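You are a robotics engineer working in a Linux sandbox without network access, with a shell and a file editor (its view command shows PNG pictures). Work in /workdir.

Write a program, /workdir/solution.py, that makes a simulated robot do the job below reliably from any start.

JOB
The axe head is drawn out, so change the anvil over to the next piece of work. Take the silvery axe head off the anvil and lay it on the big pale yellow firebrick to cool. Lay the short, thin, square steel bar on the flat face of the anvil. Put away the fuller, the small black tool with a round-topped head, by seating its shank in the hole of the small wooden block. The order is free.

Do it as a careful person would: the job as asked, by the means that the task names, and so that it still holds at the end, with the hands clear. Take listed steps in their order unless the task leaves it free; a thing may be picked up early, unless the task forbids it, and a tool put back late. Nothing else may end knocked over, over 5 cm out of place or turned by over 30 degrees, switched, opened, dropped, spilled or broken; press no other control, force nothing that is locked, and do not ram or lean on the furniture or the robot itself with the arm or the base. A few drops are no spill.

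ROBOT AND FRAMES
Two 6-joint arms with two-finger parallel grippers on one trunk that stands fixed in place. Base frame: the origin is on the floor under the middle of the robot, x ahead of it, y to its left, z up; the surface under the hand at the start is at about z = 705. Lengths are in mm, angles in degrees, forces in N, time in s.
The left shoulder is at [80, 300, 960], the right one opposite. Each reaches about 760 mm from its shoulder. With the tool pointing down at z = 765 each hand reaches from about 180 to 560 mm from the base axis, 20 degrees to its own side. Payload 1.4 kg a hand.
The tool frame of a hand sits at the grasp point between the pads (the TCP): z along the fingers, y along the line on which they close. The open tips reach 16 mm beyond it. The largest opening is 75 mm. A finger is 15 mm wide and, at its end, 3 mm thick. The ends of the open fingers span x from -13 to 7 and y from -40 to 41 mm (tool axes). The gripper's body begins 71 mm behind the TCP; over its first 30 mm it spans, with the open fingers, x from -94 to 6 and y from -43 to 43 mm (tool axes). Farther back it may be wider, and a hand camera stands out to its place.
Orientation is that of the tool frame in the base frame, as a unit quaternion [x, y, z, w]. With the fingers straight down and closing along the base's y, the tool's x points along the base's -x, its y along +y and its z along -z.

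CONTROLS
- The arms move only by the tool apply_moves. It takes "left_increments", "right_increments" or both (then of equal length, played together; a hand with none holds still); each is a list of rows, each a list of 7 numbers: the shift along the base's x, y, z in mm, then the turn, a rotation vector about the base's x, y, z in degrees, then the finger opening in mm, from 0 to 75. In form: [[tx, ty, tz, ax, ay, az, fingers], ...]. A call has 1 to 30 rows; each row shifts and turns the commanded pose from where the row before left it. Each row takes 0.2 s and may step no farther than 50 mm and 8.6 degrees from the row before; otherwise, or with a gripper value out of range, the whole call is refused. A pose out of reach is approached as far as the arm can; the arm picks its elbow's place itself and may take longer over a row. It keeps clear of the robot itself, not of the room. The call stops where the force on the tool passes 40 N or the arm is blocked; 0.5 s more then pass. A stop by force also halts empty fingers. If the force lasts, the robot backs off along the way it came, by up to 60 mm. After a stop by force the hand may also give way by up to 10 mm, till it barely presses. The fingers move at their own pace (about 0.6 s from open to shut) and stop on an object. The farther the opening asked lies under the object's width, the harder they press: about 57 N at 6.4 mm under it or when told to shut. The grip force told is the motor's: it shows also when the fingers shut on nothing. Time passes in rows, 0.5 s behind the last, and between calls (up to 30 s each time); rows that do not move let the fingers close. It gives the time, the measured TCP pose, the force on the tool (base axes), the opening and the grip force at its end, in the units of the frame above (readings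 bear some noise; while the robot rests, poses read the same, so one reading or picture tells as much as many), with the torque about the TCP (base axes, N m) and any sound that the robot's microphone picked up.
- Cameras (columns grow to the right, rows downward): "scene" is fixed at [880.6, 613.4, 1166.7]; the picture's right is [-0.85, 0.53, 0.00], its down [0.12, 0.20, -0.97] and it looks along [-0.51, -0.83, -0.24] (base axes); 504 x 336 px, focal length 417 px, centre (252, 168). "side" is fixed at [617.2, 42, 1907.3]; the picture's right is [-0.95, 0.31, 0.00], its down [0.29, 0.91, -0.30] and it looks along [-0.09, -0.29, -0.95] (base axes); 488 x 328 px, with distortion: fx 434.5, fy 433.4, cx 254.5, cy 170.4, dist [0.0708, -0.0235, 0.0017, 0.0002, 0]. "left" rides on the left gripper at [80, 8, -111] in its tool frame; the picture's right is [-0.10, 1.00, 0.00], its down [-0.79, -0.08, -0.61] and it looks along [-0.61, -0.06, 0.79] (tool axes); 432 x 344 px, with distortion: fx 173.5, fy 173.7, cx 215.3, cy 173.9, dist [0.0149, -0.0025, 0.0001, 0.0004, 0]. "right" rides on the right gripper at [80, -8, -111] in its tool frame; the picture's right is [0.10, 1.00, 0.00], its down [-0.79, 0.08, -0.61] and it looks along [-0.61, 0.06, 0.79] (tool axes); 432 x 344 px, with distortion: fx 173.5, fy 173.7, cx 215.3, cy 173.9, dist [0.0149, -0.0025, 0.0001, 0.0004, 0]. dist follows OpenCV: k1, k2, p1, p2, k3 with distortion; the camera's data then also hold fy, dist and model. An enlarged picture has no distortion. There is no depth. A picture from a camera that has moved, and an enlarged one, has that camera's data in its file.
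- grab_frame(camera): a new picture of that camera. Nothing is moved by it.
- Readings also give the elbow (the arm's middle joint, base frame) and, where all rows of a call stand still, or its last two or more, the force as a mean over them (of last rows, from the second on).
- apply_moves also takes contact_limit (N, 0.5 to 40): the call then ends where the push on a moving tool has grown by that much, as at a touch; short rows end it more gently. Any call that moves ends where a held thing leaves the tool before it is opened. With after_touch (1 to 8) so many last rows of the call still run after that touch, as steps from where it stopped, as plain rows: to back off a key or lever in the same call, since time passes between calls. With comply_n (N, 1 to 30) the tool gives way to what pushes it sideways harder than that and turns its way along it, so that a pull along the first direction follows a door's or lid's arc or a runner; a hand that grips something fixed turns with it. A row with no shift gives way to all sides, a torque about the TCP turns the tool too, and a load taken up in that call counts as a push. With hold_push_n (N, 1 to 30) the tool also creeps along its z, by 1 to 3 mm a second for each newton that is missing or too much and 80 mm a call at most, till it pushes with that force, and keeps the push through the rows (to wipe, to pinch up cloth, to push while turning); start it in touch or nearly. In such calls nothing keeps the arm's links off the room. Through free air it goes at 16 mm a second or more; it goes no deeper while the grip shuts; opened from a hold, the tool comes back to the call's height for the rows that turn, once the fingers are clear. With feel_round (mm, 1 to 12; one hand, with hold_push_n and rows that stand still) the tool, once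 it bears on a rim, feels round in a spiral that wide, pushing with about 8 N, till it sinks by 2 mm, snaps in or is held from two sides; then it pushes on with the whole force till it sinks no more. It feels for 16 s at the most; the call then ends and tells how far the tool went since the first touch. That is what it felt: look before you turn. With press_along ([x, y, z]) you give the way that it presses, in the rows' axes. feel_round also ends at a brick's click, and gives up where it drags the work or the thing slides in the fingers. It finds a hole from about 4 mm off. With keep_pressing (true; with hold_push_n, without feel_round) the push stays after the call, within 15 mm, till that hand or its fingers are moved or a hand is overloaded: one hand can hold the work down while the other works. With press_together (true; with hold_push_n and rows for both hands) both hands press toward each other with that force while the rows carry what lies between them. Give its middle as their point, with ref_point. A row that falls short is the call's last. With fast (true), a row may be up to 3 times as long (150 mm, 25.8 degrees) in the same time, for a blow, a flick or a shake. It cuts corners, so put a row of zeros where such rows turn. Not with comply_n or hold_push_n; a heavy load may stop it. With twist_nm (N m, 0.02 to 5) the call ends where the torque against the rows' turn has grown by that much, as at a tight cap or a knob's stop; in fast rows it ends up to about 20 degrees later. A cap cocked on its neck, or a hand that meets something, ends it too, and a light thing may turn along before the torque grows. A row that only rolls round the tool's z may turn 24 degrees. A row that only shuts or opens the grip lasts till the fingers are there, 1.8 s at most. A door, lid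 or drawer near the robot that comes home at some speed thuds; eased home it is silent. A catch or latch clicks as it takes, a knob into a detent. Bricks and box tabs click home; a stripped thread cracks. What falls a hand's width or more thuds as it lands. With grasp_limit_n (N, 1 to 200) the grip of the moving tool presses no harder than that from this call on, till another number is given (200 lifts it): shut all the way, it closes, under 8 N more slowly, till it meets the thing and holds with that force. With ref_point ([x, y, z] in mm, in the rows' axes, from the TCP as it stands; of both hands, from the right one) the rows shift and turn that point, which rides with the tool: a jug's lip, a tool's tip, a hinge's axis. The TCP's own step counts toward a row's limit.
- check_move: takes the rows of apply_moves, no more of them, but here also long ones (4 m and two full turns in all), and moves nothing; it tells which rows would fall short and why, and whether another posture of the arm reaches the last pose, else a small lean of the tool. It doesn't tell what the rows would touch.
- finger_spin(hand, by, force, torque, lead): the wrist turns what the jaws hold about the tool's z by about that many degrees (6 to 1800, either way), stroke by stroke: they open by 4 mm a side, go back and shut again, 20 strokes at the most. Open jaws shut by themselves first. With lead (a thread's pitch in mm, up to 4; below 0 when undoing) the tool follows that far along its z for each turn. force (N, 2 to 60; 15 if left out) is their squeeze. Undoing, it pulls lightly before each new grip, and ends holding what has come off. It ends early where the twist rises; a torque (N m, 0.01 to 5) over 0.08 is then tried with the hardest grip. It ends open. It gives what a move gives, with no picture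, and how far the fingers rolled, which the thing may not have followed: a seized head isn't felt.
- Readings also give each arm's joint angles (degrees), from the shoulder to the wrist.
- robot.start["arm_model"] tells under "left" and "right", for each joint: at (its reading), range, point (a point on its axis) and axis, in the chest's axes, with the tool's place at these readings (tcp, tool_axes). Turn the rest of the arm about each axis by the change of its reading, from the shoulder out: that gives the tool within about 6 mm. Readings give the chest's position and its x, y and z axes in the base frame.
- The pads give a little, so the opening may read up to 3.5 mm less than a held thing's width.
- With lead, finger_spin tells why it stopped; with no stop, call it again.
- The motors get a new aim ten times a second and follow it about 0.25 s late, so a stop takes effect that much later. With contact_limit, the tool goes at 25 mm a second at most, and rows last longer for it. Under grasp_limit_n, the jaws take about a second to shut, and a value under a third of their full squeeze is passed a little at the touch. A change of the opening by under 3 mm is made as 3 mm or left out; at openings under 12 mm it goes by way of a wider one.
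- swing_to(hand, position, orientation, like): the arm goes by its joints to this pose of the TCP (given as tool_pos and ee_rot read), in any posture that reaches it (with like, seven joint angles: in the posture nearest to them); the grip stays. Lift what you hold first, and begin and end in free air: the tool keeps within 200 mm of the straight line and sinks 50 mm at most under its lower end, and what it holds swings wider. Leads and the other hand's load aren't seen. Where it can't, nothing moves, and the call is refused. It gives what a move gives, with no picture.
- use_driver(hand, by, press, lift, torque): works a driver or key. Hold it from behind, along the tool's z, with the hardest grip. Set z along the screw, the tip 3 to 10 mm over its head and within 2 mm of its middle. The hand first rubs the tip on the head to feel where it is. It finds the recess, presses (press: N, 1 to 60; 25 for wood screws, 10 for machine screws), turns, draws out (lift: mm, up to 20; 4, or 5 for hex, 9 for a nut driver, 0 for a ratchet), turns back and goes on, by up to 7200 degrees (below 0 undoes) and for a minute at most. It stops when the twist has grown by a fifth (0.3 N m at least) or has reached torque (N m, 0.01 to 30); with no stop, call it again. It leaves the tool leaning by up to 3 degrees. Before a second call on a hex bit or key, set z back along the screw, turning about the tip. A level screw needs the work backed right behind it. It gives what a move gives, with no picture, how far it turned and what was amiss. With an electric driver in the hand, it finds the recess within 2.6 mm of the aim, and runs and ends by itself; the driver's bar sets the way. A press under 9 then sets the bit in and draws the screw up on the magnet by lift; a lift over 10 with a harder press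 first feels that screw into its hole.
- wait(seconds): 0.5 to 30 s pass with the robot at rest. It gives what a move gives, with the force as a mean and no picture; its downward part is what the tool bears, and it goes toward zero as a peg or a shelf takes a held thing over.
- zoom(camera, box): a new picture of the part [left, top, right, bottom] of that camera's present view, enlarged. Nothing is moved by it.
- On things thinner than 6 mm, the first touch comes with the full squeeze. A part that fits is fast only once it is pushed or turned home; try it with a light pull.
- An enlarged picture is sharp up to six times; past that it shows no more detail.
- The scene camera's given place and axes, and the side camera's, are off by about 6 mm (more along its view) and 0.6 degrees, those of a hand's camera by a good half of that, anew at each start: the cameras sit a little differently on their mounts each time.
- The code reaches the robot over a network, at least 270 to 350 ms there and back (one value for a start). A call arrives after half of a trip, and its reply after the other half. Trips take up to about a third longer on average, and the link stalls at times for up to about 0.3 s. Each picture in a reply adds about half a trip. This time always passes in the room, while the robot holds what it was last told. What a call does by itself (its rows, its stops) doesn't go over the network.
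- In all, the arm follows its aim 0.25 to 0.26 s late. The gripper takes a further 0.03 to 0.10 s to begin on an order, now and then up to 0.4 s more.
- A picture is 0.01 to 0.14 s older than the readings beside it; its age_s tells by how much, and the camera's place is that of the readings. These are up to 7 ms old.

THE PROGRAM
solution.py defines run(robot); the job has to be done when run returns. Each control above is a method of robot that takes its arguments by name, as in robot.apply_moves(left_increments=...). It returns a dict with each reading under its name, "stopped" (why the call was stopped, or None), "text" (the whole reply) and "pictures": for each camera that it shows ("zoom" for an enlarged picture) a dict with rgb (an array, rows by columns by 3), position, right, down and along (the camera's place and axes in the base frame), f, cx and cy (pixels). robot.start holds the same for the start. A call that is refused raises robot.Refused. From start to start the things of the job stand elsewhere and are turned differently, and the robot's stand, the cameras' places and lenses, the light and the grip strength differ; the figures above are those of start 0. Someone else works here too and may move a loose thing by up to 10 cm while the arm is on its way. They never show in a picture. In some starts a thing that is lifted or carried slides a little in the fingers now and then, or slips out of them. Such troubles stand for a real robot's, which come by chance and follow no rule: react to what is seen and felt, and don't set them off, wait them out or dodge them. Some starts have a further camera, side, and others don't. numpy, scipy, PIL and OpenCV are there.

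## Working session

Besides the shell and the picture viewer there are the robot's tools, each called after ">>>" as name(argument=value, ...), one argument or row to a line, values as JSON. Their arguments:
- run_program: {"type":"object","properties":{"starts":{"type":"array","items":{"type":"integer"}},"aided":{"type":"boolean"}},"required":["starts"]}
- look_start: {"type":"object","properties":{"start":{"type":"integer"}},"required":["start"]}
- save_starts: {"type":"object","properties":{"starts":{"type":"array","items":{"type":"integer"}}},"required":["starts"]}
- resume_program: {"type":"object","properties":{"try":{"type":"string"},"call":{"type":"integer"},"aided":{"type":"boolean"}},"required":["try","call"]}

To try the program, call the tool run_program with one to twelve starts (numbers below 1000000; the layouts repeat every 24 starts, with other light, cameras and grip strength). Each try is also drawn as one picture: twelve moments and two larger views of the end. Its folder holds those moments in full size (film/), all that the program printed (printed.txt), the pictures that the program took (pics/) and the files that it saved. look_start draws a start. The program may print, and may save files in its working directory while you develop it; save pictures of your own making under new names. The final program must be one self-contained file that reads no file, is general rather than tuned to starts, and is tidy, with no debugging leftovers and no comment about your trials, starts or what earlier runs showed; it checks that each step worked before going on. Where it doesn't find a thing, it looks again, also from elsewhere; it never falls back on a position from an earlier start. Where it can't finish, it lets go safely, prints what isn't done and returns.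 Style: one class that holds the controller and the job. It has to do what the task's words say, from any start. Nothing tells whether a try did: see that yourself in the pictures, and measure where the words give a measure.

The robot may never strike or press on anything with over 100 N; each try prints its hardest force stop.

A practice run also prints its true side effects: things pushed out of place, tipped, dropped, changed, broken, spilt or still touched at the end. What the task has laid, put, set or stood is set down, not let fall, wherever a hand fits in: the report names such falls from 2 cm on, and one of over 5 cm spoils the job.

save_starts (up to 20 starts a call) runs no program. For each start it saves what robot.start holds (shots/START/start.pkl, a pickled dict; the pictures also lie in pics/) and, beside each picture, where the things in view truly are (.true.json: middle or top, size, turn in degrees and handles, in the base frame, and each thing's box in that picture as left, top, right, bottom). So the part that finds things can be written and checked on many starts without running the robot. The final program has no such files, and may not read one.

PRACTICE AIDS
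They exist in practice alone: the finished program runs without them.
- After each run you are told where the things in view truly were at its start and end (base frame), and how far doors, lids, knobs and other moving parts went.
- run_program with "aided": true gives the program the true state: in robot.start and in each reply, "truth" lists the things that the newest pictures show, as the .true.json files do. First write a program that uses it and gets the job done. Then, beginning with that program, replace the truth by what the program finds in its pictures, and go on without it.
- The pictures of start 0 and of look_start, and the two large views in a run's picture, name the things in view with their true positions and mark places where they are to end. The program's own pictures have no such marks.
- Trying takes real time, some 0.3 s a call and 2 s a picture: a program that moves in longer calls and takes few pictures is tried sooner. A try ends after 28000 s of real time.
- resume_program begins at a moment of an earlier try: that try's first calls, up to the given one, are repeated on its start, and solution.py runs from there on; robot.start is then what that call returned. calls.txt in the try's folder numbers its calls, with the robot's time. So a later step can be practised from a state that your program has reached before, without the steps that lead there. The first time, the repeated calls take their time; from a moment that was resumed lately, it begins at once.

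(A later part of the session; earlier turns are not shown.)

View /workdir/pics/a.png

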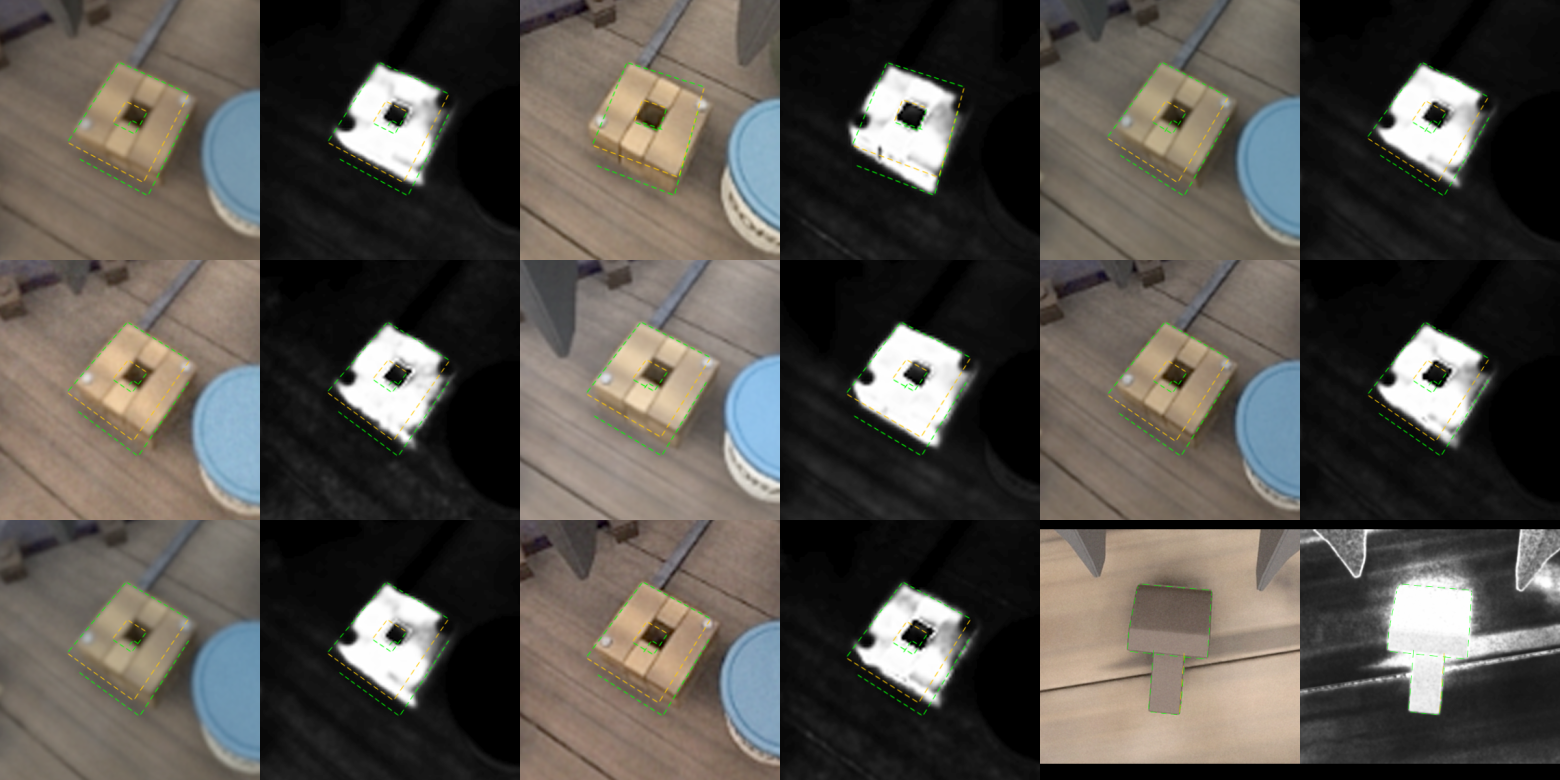

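```bash
cd /workdir && ls && wc -l src/*.py dev.py && cat src/a_kin.py
```

```text
__pycache__
b.txt
c1.py
c2.py
d1.py
d2.py
d3.py
d4.py
d5.py
data.py
dev.py
errmodel.py
exp1.py
exp2.py
exp3.py
exp4.py
exp5.py
f1.py
g1.py
geo.py
harness.py
kin.py
ld.py
lib0.py
lv.py
m1.py
m2.py
m3.py
m4.py
m5.py
m6.py
mk.sh
mont.py
p1.py
p2.py
pics
r1.py
runs
sfm.py
shots
solution.py
src
start0
t_cal.py
tab.txt
v1.py
  173 src/a_kin.py
  183 src/b_cal.py
   82 src/c_fit.py
   79 src/d_things.py
  109 src/e_find.py
   74 src/f_plan.py
  461 src/g_job.py
   39 dev.py
 1200 total
"""Change the anvil over: axe head to the firebrick, bar to the anvil, fuller to its block.

The hand cameras do all the seeing.  Matched features calibrate each arm, the things are found
by fitting their shapes to the pictures, and every grasp and set-down is planned from those fits.
Lengths are in mm and angles in degrees; a pose is a 4 x 4 matrix in the base frame.
"""
from itertools import product
from types import SimpleNamespace as Record

import cv2
import numpy as np
from scipy import ndimage
from scipy.spatial import ConvexHull, cKDTree
from scipy.spatial.transform import Rotation

X, Y, Z = np.eye(3)
JOINTS = [0, 1, 3, 4, 5, 6]
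FRICTION_LAG = np.array([0.22, 0.65, -0.5, 0.45, 0.35, 0.38])  # degrees
JOINT_LEVER = np.array([9, 9, 7, 5, 5, 4])  # mm per degree
JOINT_GIVE = np.array([0.7, 0.7, 0.7, 5.7, 5.7, 5.7])  # degrees per N m
LINK_KG = (1.3, 1.0, 0.5, 0.9)
BENCH_Z = 705.0
ANVIL_TOP, BLOCK_TOP, SHANK = 215.0, 44.0, 36.4
STAND_OFF, LIFT = 55.0, 35.0  # before a grasp, along the fingers; after it, upward
MAP_LOW, MAP_HIGH, MAP_STEP = np.array([0, -860]), np.array([940, 860]), 8.0

# An arm's errors: joint offsets, joint sag per N m, shift and turn of the camera on its mount.
ERROR_GUESS = np.array([0] * 6 + [0, 0.03, 0.02, 0.4, 0.2, 0] + [0.0] * 6)
ERROR_SPREAD = np.array([0.1, 0.1, 0.1, 3, 3, 3] + [1e-3, 0.02, 0.02, 0.1, 0.15, 0.1] + [1.5, 1.5, 6] + [0.3] * 3)
SLACK_SPREAD = 0.12
REGRASP = 4.0  # what one more grasp costs in a plan
IN_HAND = (4, 1.5, 4, 1, 8, 1)
RESTING = (20, 20, 3, 0.1, 0.1, 15)  # how freely a resting thing shifts and turns in a fit

# Where a hand looks over the bench from: heading, radius, height, lean and roll.
SURVEY = [(-32, 360, 360, 20, 0), (-20, 350, 290, 4, 0), (-14, 470, 370, 34, -55), (-4, 440, 330, 24, 60),
          (8, 340, 380, 22, 0), (24, 350, 290, 5, -30), (38, 440, 320, 28, 10)]


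# ---------------------------------------------------------------- geometry

def unit(v):
    return v / np.maximum(np.linalg.norm(v, axis=-1, keepdims=True), 1e-12)


def dot(a, b):
    return (a * b).sum(-1)


def wrap(angle, period=360.0):
    return (angle + period / 2) % period - period / 2


def pose(place=(0, 0, 0), turn=(0, 0, 0)):
    """Poses from places and rotation vectors."""
    place, turn = np.broadcast_arrays(np.asarray(place, float), np.asarray(turn, float))
    out = np.zeros(place.shape[:-1] + (4, 4))
    matrices = Rotation.from_rotvec(np.radians(turn).reshape(-1, 3)).as_matrix()
    out[..., :3, :3] = matrices.reshape(place.shape + (3,))
    out[..., :3, 3] = place
    out[..., 3, 3] = 1
    return out


def spin(axis, angle, through=(0, 0, 0)):
    """Turns about an axis through a point."""
    out = pose(turn=np.asarray(angle, float)[..., None] * axis)
    out[..., :3, 3] = through - turned(out, through)
    return out


def turned(frame, vectors):
    return (frame[..., :3, :3] @ np.asarray(vectors, float)[..., None])[..., 0]


def placed(frame, points):
    return turned(frame, points) + frame[..., :3, 3]


def inverse(frame):
    out = np.zeros_like(frame)
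    out[..., :3, :3] = np.swapaxes(frame[..., :3, :3], -1, -2)
    out[..., :3, 3] = -turned(out, frame[..., :3, 3])
    out[..., 3, 3] = 1
    return out


def nudged(frame, change):
    """A pose shifted, and turned about its own origin, along the base axes."""
    out = pose(turn=change[..., 3:]) @ frame
    out[..., :3, 3] = frame[..., :3, 3] + change[..., :3]
    return out


def turn_between(a, b):
    """Rotation vectors, in base axes, that take poses a to poses b."""
    change = b[..., :3, :3] @ np.swapaxes(a[..., :3, :3], -1, -2)
    turns = Rotation.from_matrix(change.reshape(-1, 3, 3)).as_rotvec(degrees=True)
    return turns.reshape(change.shape[:-1])


def angle_about(axis, a, b):
    return np.degrees(np.arctan2(dot(axis, np.cross(a, b)), dot(a, b) - dot(a, axis) * dot(b, axis)))


def hand_pose(place, heading, lean, roll=0.0):
    """The tool leaning from straight down toward a heading, then rolled about its own z."""
    return pose(place) @ spin(Z, heading) @ spin(Y, 180 - np.asarray(lean, float)) @ spin(Z, roll)


def between(a, b, step=30.0, turn=6.0):
    """Poses along the straight way from a to b, without a."""
    shift, rotation = b[:3, 3] - a[:3, 3], turn_between(a, b)
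    count = max(1, int(np.ceil(max(np.linalg.norm(shift) / step, np.linalg.norm(rotation) / turn))))
    return nudged(a, np.arange(1, count + 1)[:, None] / count * np.concatenate([shift, rotation]))


# ---------------------------------------------------------------- arm kinematics

def arm_from(start, hand):
    model, chest = start["arm_model"][hand], np.array(start["chest position"])
    arm = Record(name=hand, at=np.array(model["at"])[JOINTS], limits=np.array(model["range"])[JOINTS],
                 points=np.array(model["point"])[JOINTS] + chest, axes=unit(np.array(model["axis"])[JOINTS]))
    axes = Rotation.from_matrix(np.array(model["tool_axes"]).T).as_rotvec(degrees=True)
    arm.tool = pose(np.array(model["tcp"]) + chest, axes)
    arm.base = arm.points[0]
    arm.wrist = arm.points[4] + arm.axes[4] * dot(arm.points[5] - arm.points[4], arm.axes[4])
    arm.home = backward(arm, hand_pose([arm.base[0] + 340, arm.base[1], BENCH_Z + 180], 0, 0))
    return arm


def forward(arm, q):
    """Tool poses, and the joints' points and axes, for joint angles."""
    frame, points, axes = pose(np.zeros(np.shape(q)[:-1] + (3,))), [], []
    for i in range(6):
        points.append(placed(frame, arm.points[i]))
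        axes.append(turned(frame, arm.axes[i]))
        frame = frame @ spin(arm.axes[i], q[..., i] - arm.at[i], arm.points[i])
    return frame @ arm.tool, np.stack(points, -2), np.stack(axes, -2)


def backward(arm, tool):
    """Joint angles (elbow up) for tool poses; the elbow angle goes negative beyond the reach."""
    (a1, a2, _, _, a5, a6), (p1, p2, p3, p4) = arm.axes, arm.points[:4]
    motion = tool @ inverse(arm.tool)
    d1 = angle_about(a1, arm.wrist - p1, placed(motion, arm.wrist) - p1)
    motion = spin(a1, -d1, p1) @ motion
    roll_axis = turned(motion, a6)
    side = np.degrees(np.arcsin(np.clip(dot(roll_axis, a2), -1, 1)) - np.arcsin(dot(a6, a2)))
    d5 = side * np.sign(dot(np.cross(a5, a6), a2))
    pitch = angle_about(a2, turned(spin(a5, d5), a6), roll_axis)
    d6 = angle_about(a6, a5, turned(inverse(spin(a2, pitch) @ spin(a5, d5)) @ motion, a5))
    span = placed(motion, arm.wrist) - turned(spin(a2, pitch), arm.wrist - p4) - p2
    upper, fore, length = np.linalg.norm(p3 - p2), np.linalg.norm(p4 - p3), np.linalg.norm(span, axis=-1)
    bend = np.degrees(np.arccos(np.clip((length ** 2 - upper ** 2 - fore ** 2) / (2 * upper * fore), -1, 1)))
    d3 = bend - angle_about(a2, p3 - p2, p4 - p3)
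    d2 = angle_about(a2, p3 - p2 + turned(spin(a2, d3), p4 - p3), span)
    q = wrap(arm.at + np.stack([d1, d2, d3, pitch - d2 - d3, d5, d6], -1))
    q[..., 2] = arm.at[2] + d3 - np.maximum(length - upper - fore, 0)
    return q


def gravity_torques(arm, q, load):
    """Torques (N m) that the links and a load (kg) at the TCP put on the joints."""
    tool, points, axes = forward(arm, q)
    p = np.moveaxis(points, -2, 0)
    centres = [(p[1] + p[2]) / 2, (p[2] + p[3]) / 2, p[4], p[5] + 50 * tool[..., :3, 2], tool[..., :3, 3]]
    torques = np.zeros(np.shape(q))
    for centre, kg, last in zip(centres, LINK_KG + (load,), (1, 2, 3, 5, 5)):
        moment = dot(np.cross(centre[..., None, :] - points, -0.0098 * Z), axes)
        torques += np.asarray(kg)[..., None] * moment * (np.arange(6) <= last)
    return torques
```

```bash
cd /workdir && cat src/b_cal.py src/c_fit.py
```

```text
# ---------------------------------------------------------------- solids

def solid(points):
    """A convex solid: its corners, face planes and the edges with the two faces beside each."""
    hull = ConvexHull(np.asarray(points, float))
    edges = [(*(set(hull.simplices[i]) & set(hull.simplices[j])), i, j)
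             for i, others in enumerate(hull.neighbors) for j in others
             if i < j and dot(hull.equations[i, :3], hull.equations[j, :3]) < 0.9995]
    edges = np.array(edges)
    return Record(corners=hull.points[hull.vertices], planes=np.unique(hull.equations.round(5), axis=0),
                  ends=hull.points[edges[:, :2]], sides=hull.equations[edges[:, 2:], :3])


def corners(xs, ys, zs):
    return list(product(xs, ys, zs))


def depth_outside(solids, points):
    """How far points lie outside the nearest of some solids (negative inside)."""
    return np.min([(points @ s.planes[:, :3].T + s.planes[:, 3]).max(-1) for s in solids], axis=0)


def hidden(solids, eye, points, slack=1.0):
    """Which points are screened from the eye by solids (all in one frame)."""
    out = np.zeros(points.shape[:-1], bool)
    for s in solids:
        height = s.planes[:, :3] @ eye + s.planes[:, 3] + slack
        rate = (points - eye) @ s.planes[:, :3].T
        meet = -height / np.where(np.abs(rate) < 1e-9, 1e-9, rate)
        enter, leave = np.where(rate < 0, meet, 0).max(-1), np.where(rate < 0, 1, meet).min(-1)
        out |= np.maximum(enter, 0) < np.minimum(leave, 1)
    return out


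def hand_solids(gap):
    """The gripper in its tool frame: finger tips, finger roots, slides, body and wrist."""
    sections = [(16, -9, 3.5), (-6, -17, 8), (-34, -40, 17), (-58, -90, 33), (-74, -94, 33)]
    parts = [solid([p for z, x, thick in pair for p in corners((x, 7), (side * gap / 2, side * (gap / 2 + thick)), [z])])
             for pair in zip(sections, sections[1:]) for side in (-1, 1)]
    return parts + [solid(corners((-94, 8), (-46, 46), (-101, -66))), solid(corners((-80, -8), (-36, 36), (-200, -101)))]


# ---------------------------------------------------------------- pictures

def view_from(picture, camera):
    """A pinhole view from a camera pose whose axes are the picture's right, down and along."""
    rgb, f, centre = picture["rgb"], float(picture["f"]), np.array([picture["cx"], picture["cy"]], float)
    if picture.get("dist") is not None:
        lens = np.array([[f, 0, centre[0]], [0, f, centre[1]], [0, 0, 1]])
        real = lens.copy()
        real[1, 1] = picture.get("fy", f)
        maps = cv2.initUndistortRectifyMap(real, np.array(picture["dist"], float), None, lens, rgb.shape[1::-1], cv2.CV_32FC1)
        rgb = cv2.remap(rgb, *maps, cv2.INTER_CUBIC, borderMode=cv2.BORDER_REPLICATE)
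    tone = np.log(rgb.astype(np.float32) + 12)
    return Record(rgb=rgb, tone=tone, soft=cv2.GaussianBlur(tone, (0, 0), 0.5 + f / 600), f=f, centre=centre, pose=camera)


def reported_camera(picture):
    axes = np.column_stack([picture[k] for k in ("right", "down", "along")])
    return pose(picture["position"], Rotation.from_matrix(axes).as_rotvec(degrees=True))


def project(view, points):
    local = (points - view.pose[:3, 3]) @ view.pose[:3, :3]
    return view.f * local[..., :2] / np.maximum(local[..., 2:], 1e-3) + view.centre


def sight_lines(view, pixels):
    """Unit rays through pixels, in the camera's axes."""
    return unit(np.concatenate([(pixels - view.centre) / view.f, np.ones(pixels.shape[:-1] + (1,))], -1))


def sample(image, pixels):
    """Bilinear samples of an image at pixels of any shape; zero outside it."""
    flat = np.clip(pixels.reshape(-1, 2), -1e4, 1e4).astype(np.float32)
    padded = np.resize(flat, (len(flat) // 1024 + 1, 1024, 2))
    values = cv2.remap(image, padded, None, cv2.INTER_LINEAR)
    return values.reshape((-1,) + image.shape[2:])[:len(flat)].reshape(pixels.shape[:-1] + image.shape[2:])


def shadow_of(view, solids, frame):
    """The pixels that solids cover."""
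    mask = np.zeros(view.rgb.shape[:2], np.uint8)
    for s in solids:
        points = placed(frame, s.corners)
        if ((points - view.pose[:3, 3]) @ view.pose[:3, 2]).min() > 5:
            cv2.fillConvexPoly(mask, cv2.convexHull(np.int32(project(view, points) * 8)), 1, shift=3)
    return mask


def find_features(view):
    grey = np.uint8(255 * (cv2.cvtColor(view.rgb, cv2.COLOR_RGB2GRAY) / 255) ** 0.6)
    sift = cv2.SIFT_create(900, contrastThreshold=0.008, edgeThreshold=8, enable_precise_upscale=True)
    spots, marks = sift.detectAndCompute(grey, np.uint8(view.clear > 0.5))
    if len(spots) < 2:
        return np.zeros((0, 3)), np.zeros((0, 128), np.float32)
    return sight_lines(view, np.array([s.pt for s in spots])), np.sqrt(marks / marks.sum(1, keepdims=True))


def match_features(a, b, gate):
    """Pairs of rays that show the same spot, agreeing with the known poses within a gate (radians)."""
    if min(len(a.rays), len(b.rays)) < 10:
        return np.zeros((0, 2, 3))
    likeness = a.marks @ b.marks.T
    best = likeness.argmax(1)
    second, first = np.sqrt(np.maximum(2 - 2 * np.partition(likeness, -2, axis=1)[:, -2:], 1e-9)).T
    keep = (first < 0.8 * second) & (likeness.argmax(0)[best] == np.arange(len(best)))
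    pairs = np.stack([a.rays[keep], b.rays[best[keep]]], 1)
    pairs = pairs[np.abs(ray_misses(pairs, a.pose, b.pose)) < gate]
    if len(pairs) < 10:
        return pairs[:0]
    if gate > 0.02:
        flat = pairs[..., :2] / pairs[..., 2:]
        _, good = cv2.findEssentialMat(flat[:, 0].copy(), flat[:, 1].copy(), np.eye(3), cv2.USAC_MAGSAC, 0.999, 0.006)
        pairs = pairs[:0] if good is None or good.sum() < 10 else pairs[good.ravel() > 0]
    return pairs[::len(pairs) // 120 + 1]


def ray_misses(pairs, a, b):
    """The angles by which pairs of rays from cameras a and b miss each other."""
    ray_a, ray_b, line = turned(a, pairs[:, 0]), turned(b, pairs[:, 1]), unit(b[..., :3, 3] - a[..., :3, 3])
    normal_a, normal_b = np.cross(ray_a, line), np.cross(ray_b, line)
    return dot(normal_a, ray_b) / np.sqrt(dot(normal_a, normal_a) + dot(normal_b, normal_b) + 1e-9)


# ---------------------------------------------------------------- arm calibration

def corrected(arm):
    """The arm with its calibrated joint offsets; its home place is taken to be as read."""
    actual = Record(at=arm.at - arm.error[:6], points=arm.points, axes=arm.axes, tool=arm.tool)
    shift = (forward(arm, arm.home)[0] - forward(actual, arm.home)[0])[:3, 3] * (X + Y)
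    actual.points, actual.wrist, actual.tool = arm.points + shift, arm.wrist + shift, pose(shift) @ arm.tool
    return actual


def extra_torques(arm, q, load):
    return gravity_torques(arm, q, load) - gravity_torques(arm, arm.home, 0.0)


def sag(arm, q, load):
    return arm.error[6:12] * extra_torques(arm, q, load)


def station_cameras(arm):
    """True camera poses at the arm's picture stations, and how the errors and the slack move them."""
    q, slack, mount = (np.array([getattr(view, k) for view in arm.stations]) for k in ("q", "slack", "mount"))
    tool, points, axes = forward(corrected(arm), q + sag(arm, q, 0.0) + slack)
    cameras = tool @ mount @ pose(arm.error[12:15], arm.error[15:])
    by_joint = np.concatenate([np.cross(np.radians(axes), cameras[:, None, :3, 3] - points), axes], -1)
    chain = np.zeros((len(q), 6, len(arm.error) + 6 * len(q)))
    for i, (camera, joints, torques) in enumerate(zip(cameras, by_joint, extra_torques(arm, q, 0.0))):
        chain[i, :, :18] = np.hstack([joints.T, joints.T * torques, np.kron(np.eye(2), camera[:3, :3])])
        chain[i, :, 18 + 6 * i:24 + 6 * i] = joints.T
    return cameras, chain.reshape(6 * len(q), -1)


def calibrate(arm, scales):
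    """Adjust the arm's errors till the matched features meet, at shrinking robust scales (radians)."""
    size = 6 * len(arm.stations)
    weight = np.concatenate([ERROR_SPREAD, np.full(size, SLACK_SPREAD)]) ** -2.0
    first, second = arm.links.T
    columns = np.column_stack([6 * first[:, None] + np.arange(6), 6 * second[:, None] + np.arange(6)])
    for scale in scales if len(arm.pairs) else ():
        cameras, chain = station_cameras(arm)
        misses = ray_misses(arm.pairs, cameras[first], cameras[second])
        slopes = np.zeros((len(misses), 12))
        for k, step in enumerate(np.eye(6) * 1e-3):
            moved = nudged(cameras, step)
            slopes[:, k] = (ray_misses(arm.pairs, moved[first], cameras[second]) - misses) * 1e3
            slopes[:, 6 + k] = (ray_misses(arm.pairs, cameras[first], moved[second]) - misses) * 1e3
        trusted = slopes * (0.25 / (scale * (1 + (misses / scale / 1.5) ** 2)) ** 2)[:, None]
        normal = np.bincount((columns[:, :, None] * size + columns[:, None]).ravel(),
                             (trusted[:, :, None] * slopes[:, None]).ravel(), size * size).reshape(size, size)
        pull = np.bincount(columns.ravel(), (trusted * misses[:, None]).ravel(), size)
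        state = np.concatenate([arm.error - ERROR_GUESS] + [s.slack for s in arm.stations])
        state -= np.linalg.solve(chain.T @ normal @ chain + np.diag(weight), chain.T @ pull + weight * state)
        arm.error = ERROR_GUESS + state[:18]
        for station, slack in zip(arm.stations, state[18:].reshape(-1, 6)):
            station.slack = slack
    arm.actual = corrected(arm)
    for view, camera in zip(arm.stations, station_cameras(arm)[0]):
        view.pose = camera


# ---------------------------------------------------------------- fitting shapes to pictures

def shape_from(parts, piece):
    """A shape of convex parts, with its outer edges cut into short pieces."""
    pieces = []
    for part in parts:
        others = [p for p in parts if p is not part]
        for (a, b), sides in zip(part.ends, part.sides):
            count = max(1, round(np.linalg.norm(b - a) / piece))
            for share in (np.arange(count) + 0.5) / count:
                if not others or depth_outside(others, a + share * (b - a)) > 0.2:
                    pieces.append([a + share * (b - a), (b - a) / count, *sides])
    pieces = np.array(pieces)
    return Record(parts=parts, middles=pieces[:, 0], runs=pieces[:, 1], sides=pieces[:, 2:],
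                  corners=np.concatenate([p.corners for p in parts]))


def outline(shape, frame, view, screens):
    """The edge pieces that a view shows, with their pixel normals pointing outward."""
    eye = placed(inverse(frame), view.pose[:3, 3])
    facing = dot(shape.sides, (eye - shape.middles)[:, None]) > 0
    rim = facing.sum(1) == 1
    keep = rim | facing.all(1) & (dot(shape.sides[:, 0], shape.sides[:, 1]) < 0.7)
    keep[keep] = ~hidden(shape.parts, eye, shape.middles[keep], 0.3)
    points = placed(frame, shape.middles[keep])
    pixels = project(view, points)
    seen = sample(view.clear, pixels) > 0.9
    for other in screens:
        back = inverse(other.frame)
        seen &= ~hidden(other.shape.body, placed(back, view.pose[:3, 3]), placed(back, points + 4 * unit(view.pose[:3, 3] - points)), 0)
    keep[keep] = seen
    points, pixels = points[seen], pixels[seen]
    runs = project(view, points + turned(frame, shape.runs[keep])) - pixels
    normals = unit(runs[:, ::-1] * [1, -1])
    outward = project(view, points + turned(frame, shape.sides[keep].sum(1))) - pixels
    return Record(points=points, pixels=pixels, runs=runs, rim=rim[keep],
                  normals=normals * np.where(dot(normals, outward) < 0, -1, 1)[:, None],
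                  scale=view.f / np.maximum((points - view.pose[:3, 3]) @ view.pose[:3, 2], 5))


def profiles(image, edge, offsets):
    """An image across each edge piece, averaged along the piece."""
    across = edge.pixels[:, None] + offsets[..., None] * edge.normals[:, None]
    return sample(image, across[:, :, None] + edge.runs[:, None, None] * np.linspace(-0.4, 0.4, 4)[:, None]).mean(2)


def nearest_steps(view, edge, reach):
    """How far (pixels) from each piece the picture's tone steps, and how clearly (0 to 1)."""
    step = np.maximum(reach * edge.scale / 6, 0.7)
    tones = profiles(view.tone, edge, step[:, None] * np.arange(-8, 9))
    rise = np.linalg.norm(tones[:, 2:] - tones[:, :-2], axis=-1)
    best = 1 + (rise * np.exp(-np.linspace(-1, 1, 15) ** 2))[:, 1:-1].argmax(1)
    left, peak, right = (rise[np.arange(len(best)), best + k] for k in (-1, 0, 1))
    fine = np.clip((right - left) / np.maximum(4 * peak - 2 * left - 2 * right, 1e-6), -1, 1)
    return (best - 7 + fine) * step, peak ** 2 / (peak ** 2 + 0.15 ** 2)


def fit_pose(shape, frame, views, spread, reaches, screens=()):
    """Move a shape onto the edges in the views; spread says how freely it shifts and turns."""
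    start, moved, normal = frame, np.zeros(6), np.diag(np.asarray(spread, float) ** -2)
    for reach in reaches:
        slopes, gaps, weights, lengths, slack = [], [], [], [], []
        for view in views:
            edge = outline(shape, frame, view, screens)
            gap, clarity = nearest_steps(view, edge, reach)
            push = np.column_stack([edge.normals, -dot(edge.normals, edge.pixels - view.centre) / view.f]) @ view.pose[:3, :3].T
            slopes.append(np.hstack([push, np.radians(np.cross(edge.points - frame[:3, 3], push))]))
            gaps.append(gap / edge.scale)
            weights.append(clarity)
            lengths.append(np.linalg.norm(edge.runs, axis=1) / edge.scale * np.where(edge.rim, 1, 0.4))
            slack.append(0.5 + 0.7 / edge.scale)
        slopes, gaps, weights, lengths, slack = map(np.concatenate, (slopes, gaps, weights, lengths, slack))
        change = np.zeros(6)
        for tolerance in (reach, reach / 2, reach / 4):
            misfit = (gaps - slopes @ change) / np.maximum(tolerance, slack)
            trust = weights * lengths / 10 / slack ** 2 / (1 + misfit ** 2) ** 2
            change = np.linalg.solve(normal + (slopes.T * trust) @ slopes, slopes.T @ (trust * gaps) - normal @ moved)
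        moved += change
        frame = nudged(start, moved)
    return frame
```

```bash
cd /workdir && cat src/d_things.py src/e_find.py src/f_plan.py
```

```text
# ---------------------------------------------------------------- the things

def ring(outer, inner, heights):
    """Four convex parts between an outer and an inner quadrilateral."""
    return [solid([(*p, z) for p in (outer[i - 1], outer[i], inner[i - 1], inner[i]) for z in heights]) for i in range(4)]


def rectangle(x, y, middle=(0, 0)):
    return np.array([(-x, -y), (x, -y), (x, y), (-x, y)]) / 2 + middle


def fuller_parts():
    arc = [(11.4 * np.cos(a), 59.4 + 11.4 * np.sin(a)) for a in np.radians([31, 50, 70, 90])]
    head = [(x, side * y, z) for x in (-21.7, 21.7) for side in (-1, 1) for y, z in [(20, 36.4), (20, 47.8)] + arc]
    return [solid(head), solid(corners((-8.85, 8.85), (-8.85, 8.85), (0, 36.4)))]


def axe_parts():
    """Slices from the bit to the poll; the origin is under the waist."""
    bit = corners([-81], [-43], (0.5, 4.5)) + corners([-93], [10], (0.5, 4.5))
    cuts = [bit] + [corners([x], ys, zs) for x, ys, zs in [
        (-60, (-35, 11), (0.5, 8)), (-25, (-20.5, 12), (0.5, 13)), (2, (-12.6, 15.6), (0.5, 17.8)),
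        (22, (-15.2, 16.7), (-0.5, 18)), (45, (-21.4, 18.8), (-6, 20.5)), (70, (-20.4, 16.2), (-7.7, 21.4))]]
    return [solid(a + b) for a, b in zip(cuts, cuts[1:])]


def anvil_body():
    """The slab, horn, waist and foot under the face, whose middle is the origin."""
    waist = corners((-68, 55), (-38, 38), [-135])
    return [solid(corners((-190, 115), (-41, 39), (-22, -1)) + corners((-75, 115), (-41, 39), [-58])),
            solid(corners([115], (-34, 34), (-58, -14)) + corners([238], (-5, 5), (-30, -20))),
            solid(corners((-75, 70), (-41, 39), [-58]) + waist),
            solid(waist + corners((-110, 100), (-80, 80), (-190, -ANVIL_TOP)))]


def grasps_about(point, axis, width, cost, backs):
    """Tool poses that close along an axis, from all round it: (pose, width, cost)."""
    square = pose(point, np.cross(Y, axis) * 90)
    return [(square @ spin(Y, angle) @ spin(Z, flip) @ pose(-back * Z), width, cost + back / 12)
            for angle, flip, back in product(range(0, 360, 5), (0, 180), backs)]


def kind(parts, piece, colour, **traits):
    """A thing's shape and colour, its grasps, and the ways it can rest on a floor at z = 0.

    A colour is the shaded and the lit one and their spread, each as lightness, redness and blueness against the bench.
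    """
    shape = shape_from(parts, piece)
    vars(shape).update(dict(colour=np.array(colour), body=parts, rests=[(0, 0, 0)], period=180, bulk=0.9, grips=[]), **traits)
    shape.size = np.ptp(shape.corners, axis=0)
    shape.middle = shape.corners.min(0) + shape.size / 2
    shape.radius = max(np.linalg.norm(part.corners - shape.middle, axis=1).max() for part in shape.body)
    shape.rests = pose(turn=shape.rests)
    for rest in shape.rests:
        points = placed(rest, shape.corners)
        rest[:3, 3] = -(points.min(0) + points.max(0) * (X + Y)) / [2, 2, 1]
    if shape.grips:
        shape.grasps, shape.widths, shape.costs = map(np.array, zip(*(g for grip in shape.grips for g in grasps_about(*grip))))
    return shape


BARE_WOOD = np.array([(-0.2, 0, 0), (0.1, 0, 0), (0.15, 0.045, 0.055)])
KINDS = dict(
    brick=kind([solid(corners((-115, 115), (-57, 57), (0, 64)))], 14,
               [(0.3, -0.02, -0.12), (0.7, -0.06, -0.05), (0.15, 0.05, 0.08)]),
    block=kind(ring(rectangle(80, 70), rectangle(21, 21), (0, BLOCK_TOP)), 7,
               [(-0.2, 0.09, -0.2), (0.35, 0.03, -0.11), (0.2, 0.04, 0.045)]),
    anvil=kind(ring([(-187, -39), (89, -33), (89, 37), (-187, 37)], rectangle(21, 20.5, (-94, 2)), (-0.8, 0)), 11,
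               [(0.35, -0.13, 0.2), (0.6, -0.14, 0.2), (0.2, 0.06, 0.07)], period=360, body=anvil_body()),
    axe=kind(axe_parts(), 10, [(-0.3, -0.16, 0.19), (0.7, -0.16, 0.21), (0.3, 0.06, 0.07)], period=360,
             rests=[(0, -3, 0), (180, 0, 0)], kg=0.35, opening=75, grips=[((-10, 0, 14), Y, 30, 0, (0, 4))]),
    bar=kind([solid(corners((-85, 85), (-6, 6), (-6, 6)))], 8, [(-0.9, -0.1, 0.16), (-0.2, -0.18, 0.23), (0.22, 0.07, 0.1)],
             kg=0.19, opening=44, grips=[((0, 0, 11), Y, 12, 0, [0])]),
    fuller=kind(fuller_parts(), 7, [(-1.25, 0.06, -0.04), (-0.2, -0.05, 0.1), (0.15, 0.04, 0.05)], period=360, bulk=0.4,
                rests=[(0, 0, 0), (121.5, 0, 0), (90, 0, 0), (0, 90, 0), (73, 0, 0), (0, 70.6, 0)],
                kg=0.48, opening=75, grips=[((0, 0, 54), X, 43, 0, (0, 6)), ((0, 0, 44), Y, 40, 1, (0, 4))]))
SHAPES = KINDS


# ---------------------------------------------------------------- finding things

def grid(low, high, step, height=0.0):
    xs, ys = np.meshgrid(np.arange(low[0], high[0], step), np.arange(low[1], high[1], step), indexing="ij")
    return np.stack([xs, ys, np.full(xs.shape, height)], -1)


def bench_tone(views):
    points = grid((200, -450), (650, 450), 10.0, BENCH_Z)
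    tones = [sample(v.tone, pixels)[sample(v.clear, pixels) > 0.9] for v in views for pixels in [project(v, points)]]
    return np.median(np.concatenate(tones), axis=0)


def likeness(view, colour):
    """How well each pixel fits a colour, anywhere between its shaded and its lit form."""
    (dark, light, spread), (red, green, blue) = colour, np.moveaxis(view.soft - view.bench, -1, 0)
    share = np.clip((green - dark[0]) / (light[0] - dark[0]), 0, 1)[..., None]
    misfit = (((np.stack([green, red - green, blue - green], -1) - dark - share * (light - dark)) / spread) ** 2).sum(-1)
    return np.float32(1 / (1 + (misfit / 4) ** 2))


def blobs(shape, views, likes, points, allowed, count):
    """The places and yaws on a level grid at which a patch of the thing's size and colour stands out."""
    step = points[1, 0, 0] - points[0, 0, 0]
    total, weight = np.zeros((2,) + points.shape[:2], np.float32)
    for view, like in zip(views, likes):
        pixels = project(view, points + Z * shape.size[2] * shape.bulk)
        seen = sample(view.clear, pixels) * (view.f / np.linalg.norm(points - view.pose[:3, 3], axis=-1))
        total, weight = total + seen * sample(like, pixels), weight + seen
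    picture = np.float32(total / (weight + 0.05))
    half = step * np.ceil((np.linalg.norm(shape.size[:2]) / 2 + 25) / step)
    around = grid((-half, -half), (half + 1, half + 1), step)
    yaws, answers = np.arange(0, 180, max(4, 800 / shape.size[0])), []
    for yaw in yaws:
        outside = (np.abs(turned(spin(Z, -yaw), around)) - shape.size / 2)[..., :2].max(-1)
        core, rim = np.clip(0.5 - outside / step, 0, 1), np.abs(outside - 15) < 9
        answers.append(cv2.filter2D(picture, -1, np.float32(core / core.sum() - rim / rim.sum())))
    best = np.max(answers, axis=0) * allowed
    peaks = np.argwhere(best == ndimage.maximum_filter(best, int(40 / step)))
    peaks = peaks[np.argsort(-best[tuple(peaks.T)])[:count]]
    return [(points[i, j], yaws[np.argmax([a[i, j] for a in answers])]) for i, j in peaks if best[i, j] > 0.05]


def contrasts(view, like, edge, pixels):
    """How far edge pieces, put at pixels, have the thing's colour inside and another outside."""
    across = edge.normals * np.maximum(2.5 * edge.scale, 1.3)[:, None]
    step = np.linalg.norm(sample(view.soft, pixels - across) - sample(view.soft, pixels + across), axis=-1)
    return sample(like, pixels - across) * (1 - sample(like, pixels + across) + 2 * step / (step + 0.2)) / 3


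def weakest_side(edge, support):
    """The support of an outline, in which a short side that has none counts as much as a long one."""
    sides = np.exp(6 * (edge.normals @ turned(spin(Z, np.arange(0, 360, 45)), X)[:, :2].T - 1))
    sides *= (np.linalg.norm(edge.runs, axis=1) / edge.scale * edge.rim)[:, None]
    weights = np.minimum(sides.sum(0), 12) + 1e-9
    return weights.sum() / (weights / (support @ sides / (sides.sum(0) + 1e-9) + 0.15)).sum(-1) - 0.15


def ratings(shape, frame, views, likes, shifts, screens, sharp=False):
    """How well the views show a shape at a pose, for each of some shifts; sharp also asks for exact edges."""
    total, weight, longest = np.zeros(len(shifts)), 1e-6, 0.0
    for view, like in zip(views, likes):
        edge = outline(shape, frame, view, screens)
        if edge.rim.any():
            support = contrasts(view, like, edge, project(view, edge.points + shifts[:, None]))
            if sharp:
                gap, clarity = nearest_steps(view, edge, 2)
                support = np.sqrt(support * clarity / (1 + (gap / (0.6 * edge.scale + 0.7)) ** 2))
            lengths = np.linalg.norm(edge.runs, axis=1) * edge.rim
            total, weight = total + lengths.sum() * weakest_side(edge, support), weight + lengths.sum()
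            longest = max(longest, (lengths / edge.scale).sum())
    return total / weight * min(longest / shape.size.max() / 1.3, 1)


def best_fit(shape, guesses, views, shifts, spread, screens=(), likes=None):
    """The best fit of a shape from guesses (pose and weight), each of which may be off by any of some shifts."""
    likes, starts, fits = likes or [likeness(view, shape.colour) for view in views], [], []
    for frame, weight in guesses:
        scores = ratings(shape, frame, views, likes, shifts, screens) * weight
        for _ in range(3 if len(guesses) < 12 else 1):
            starts.append((scores.max(), weight, pose(shifts[scores.argmax()]) @ frame))
            scores[np.linalg.norm(shifts - shifts[scores.argmax()], axis=1) < 7] = -1
    for _, weight, frame in sorted(starts, key=lambda start: -start[0])[:8]:
        frame = fit_pose(shape, frame, views, spread, (6, 5, 4, 3, 2), screens)
        fits.append(Record(frame=frame, score=weight * ratings(shape, frame, views, likes, np.zeros((1, 3)), screens, True)[0]))
    return max(fits, key=lambda fit: fit.score)


def shifts_within(reach):
    return grid((-reach, -reach), (reach + 1, reach + 1), 4.0).reshape(-1, 3)


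def search(shape, views, floors, screens, count):
    """Fits of a thing resting on one of some floors, the best first.

    A floor is a level grid with its mask, the thing's rests on it, and places to try whatever their colour.
    """
    likes, fits = [likeness(view, shape.colour) for view in views], []
    for points, allowed, rests, places in floors:
        for place, yaw in places or blobs(shape, views, likes, points, allowed, count):
            sharpness = [sample(v.clear, project(v, place)) * v.f / np.linalg.norm(v.pose[:3, 3] - place) for v in views]
            best, plain = np.argsort(sharpness)[-4:], len(shape.rests) == 1
            guesses = [(pose(place, (yaw + turn) * Z) @ rest, 0.92 if i else 1)
                       for turn in range(0, shape.period, 180 if plain else 12) for i, rest in enumerate(rests)]
            fits.append(best_fit(shape, guesses, [views[i] for i in best], shifts_within(20 if plain else 36), RESTING,
                                 screens, [likes[i] for i in best]))
    return sorted(fits, key=lambda fit: -fit.score)


# ---------------------------------------------------------------- room to move

def carve(views, things):
    """An upper bound on the height of whatever stands on the bench, from where bare wood is seen."""
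    points = grid(MAP_LOW, MAP_HIGH, MAP_STEP)
    depths = []
    for view in views:
        bare = cv2.medianBlur(np.uint8(likeness(view, BARE_WOOD) > 0.45), 5)
        depth = np.float32(bare * 1e4)
        for thing in things:
            covered = cv2.dilate(shadow_of(view, thing.shape.body, thing.frame), np.ones((5, 5))) > bare
            depth[covered] = 1e4 if thing.shape.grips else np.linalg.norm(middle_of(thing) - view.pose[:3, 3])
        depths.append(depth * (view.clear > 0.9))
    heights = np.full(points.shape[:2], BENCH_Z + ANVIL_TOP - 20, np.float32)
    for level in np.arange(heights.max(), BENCH_Z, -10):
        for view, depth in zip(views, depths):
            spots = points + level * Z
            heights[sample(depth, project(view, spots)) > np.linalg.norm(spots - view.pose[:3, 3], axis=-1)] = level - 10
    return np.maximum(ndimage.grey_opening(heights, 2), BENCH_Z)


def room_at(things, points):
    """How far points lie from the bench and from things on it."""
    room = points[..., 2] - BENCH_Z
    for thing in things:
        near = np.linalg.norm(points - middle_of(thing), axis=-1) < thing.shape.radius + 100
        local = (points[near] - thing.frame[:3, 3]) @ thing.frame[:3, :3]
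        room[near] = np.minimum(room[near], depth_outside(thing.shape.body, local))
    return room


def clearance(heights, points):
    cells = np.clip(np.int32((points[..., :2] - MAP_LOW) / MAP_STEP + 0.5), 0, np.array(heights.shape) - 1)
    return points[..., 2] - heights[cells[..., 0], cells[..., 1]]


def middle_of(thing):
    return placed(thing.frame, thing.shape.middle)


def hand_points(tools, gap):
    """Points that span the hand, with its camera and wrist, at tool poses; the first 32 are the fingers' ends."""
    parts = hand_solids(gap)
    points = np.concatenate([s.corners for s in parts] + [s.ends.mean(1) for s in parts[-2:]]
                            + [corners((70, 92), (-20, 20), (-122, -100)), corners((25, 45), [0], [-111]),
                               corners((-85, 0), (-45, 45), [-265])])
    return points @ np.swapaxes(tools[..., :3, :3], -1, -2) + tools[..., None, :3, 3]


def joint_margins(arm, tools):
    q = backward(arm.actual, tools)
    return np.minimum(q - arm.limits[:, 0], arm.limits[:, 1] - q), q


def awkwardness(arm, tools, gap, things, heights):
    """What it costs to grasp or let go at tool poses; infinite where joints or things forbid it."""
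    costs = np.full(tools.shape[:-2], np.inf)
    able = (tools[..., 2, 2] < -0.25) & (np.linalg.norm(tools[..., :3, 3] - arm.base, axis=-1) < 780)
    for chunk in np.array_split(np.flatnonzero(able), able.sum() // 2000 + 1) if able.any() else ():
        some = tools.reshape(-1, 4, 4)[chunk]
        margins, q = joint_margins(arm, some)
        for other in (some @ pose(-STAND_OFF * Z), pose(LIFT * Z) @ some):
            margins = np.minimum(margins, joint_margins(arm, other)[0])
        keep = margins.min(1) > 2
        points, q = hand_points(some[keep], gap), q[keep]
        room = room_at(things, points)
        tip_room, room = room[:, :32].min(1), room[:, 32:].min(1)
        cost = np.exp(-margins[keep] / [6, 6, 12, 6, 12, 8]) @ [4, 4, 6, 4, 4, 4]
        cost += ((q[:, 4] - 90) / 70) ** 2 + (q[:, 5] / 130) ** 2 + 5 * np.exp(-np.maximum(room, 0) / 7)
        cost += np.clip(10 - clearance(heights, points[:, 32:]), 0, 40).max(1) / 8
        costs.flat[chunk[keep]] = np.where((tip_room > -2) & (room > 3), cost, np.inf)
    return costs
```

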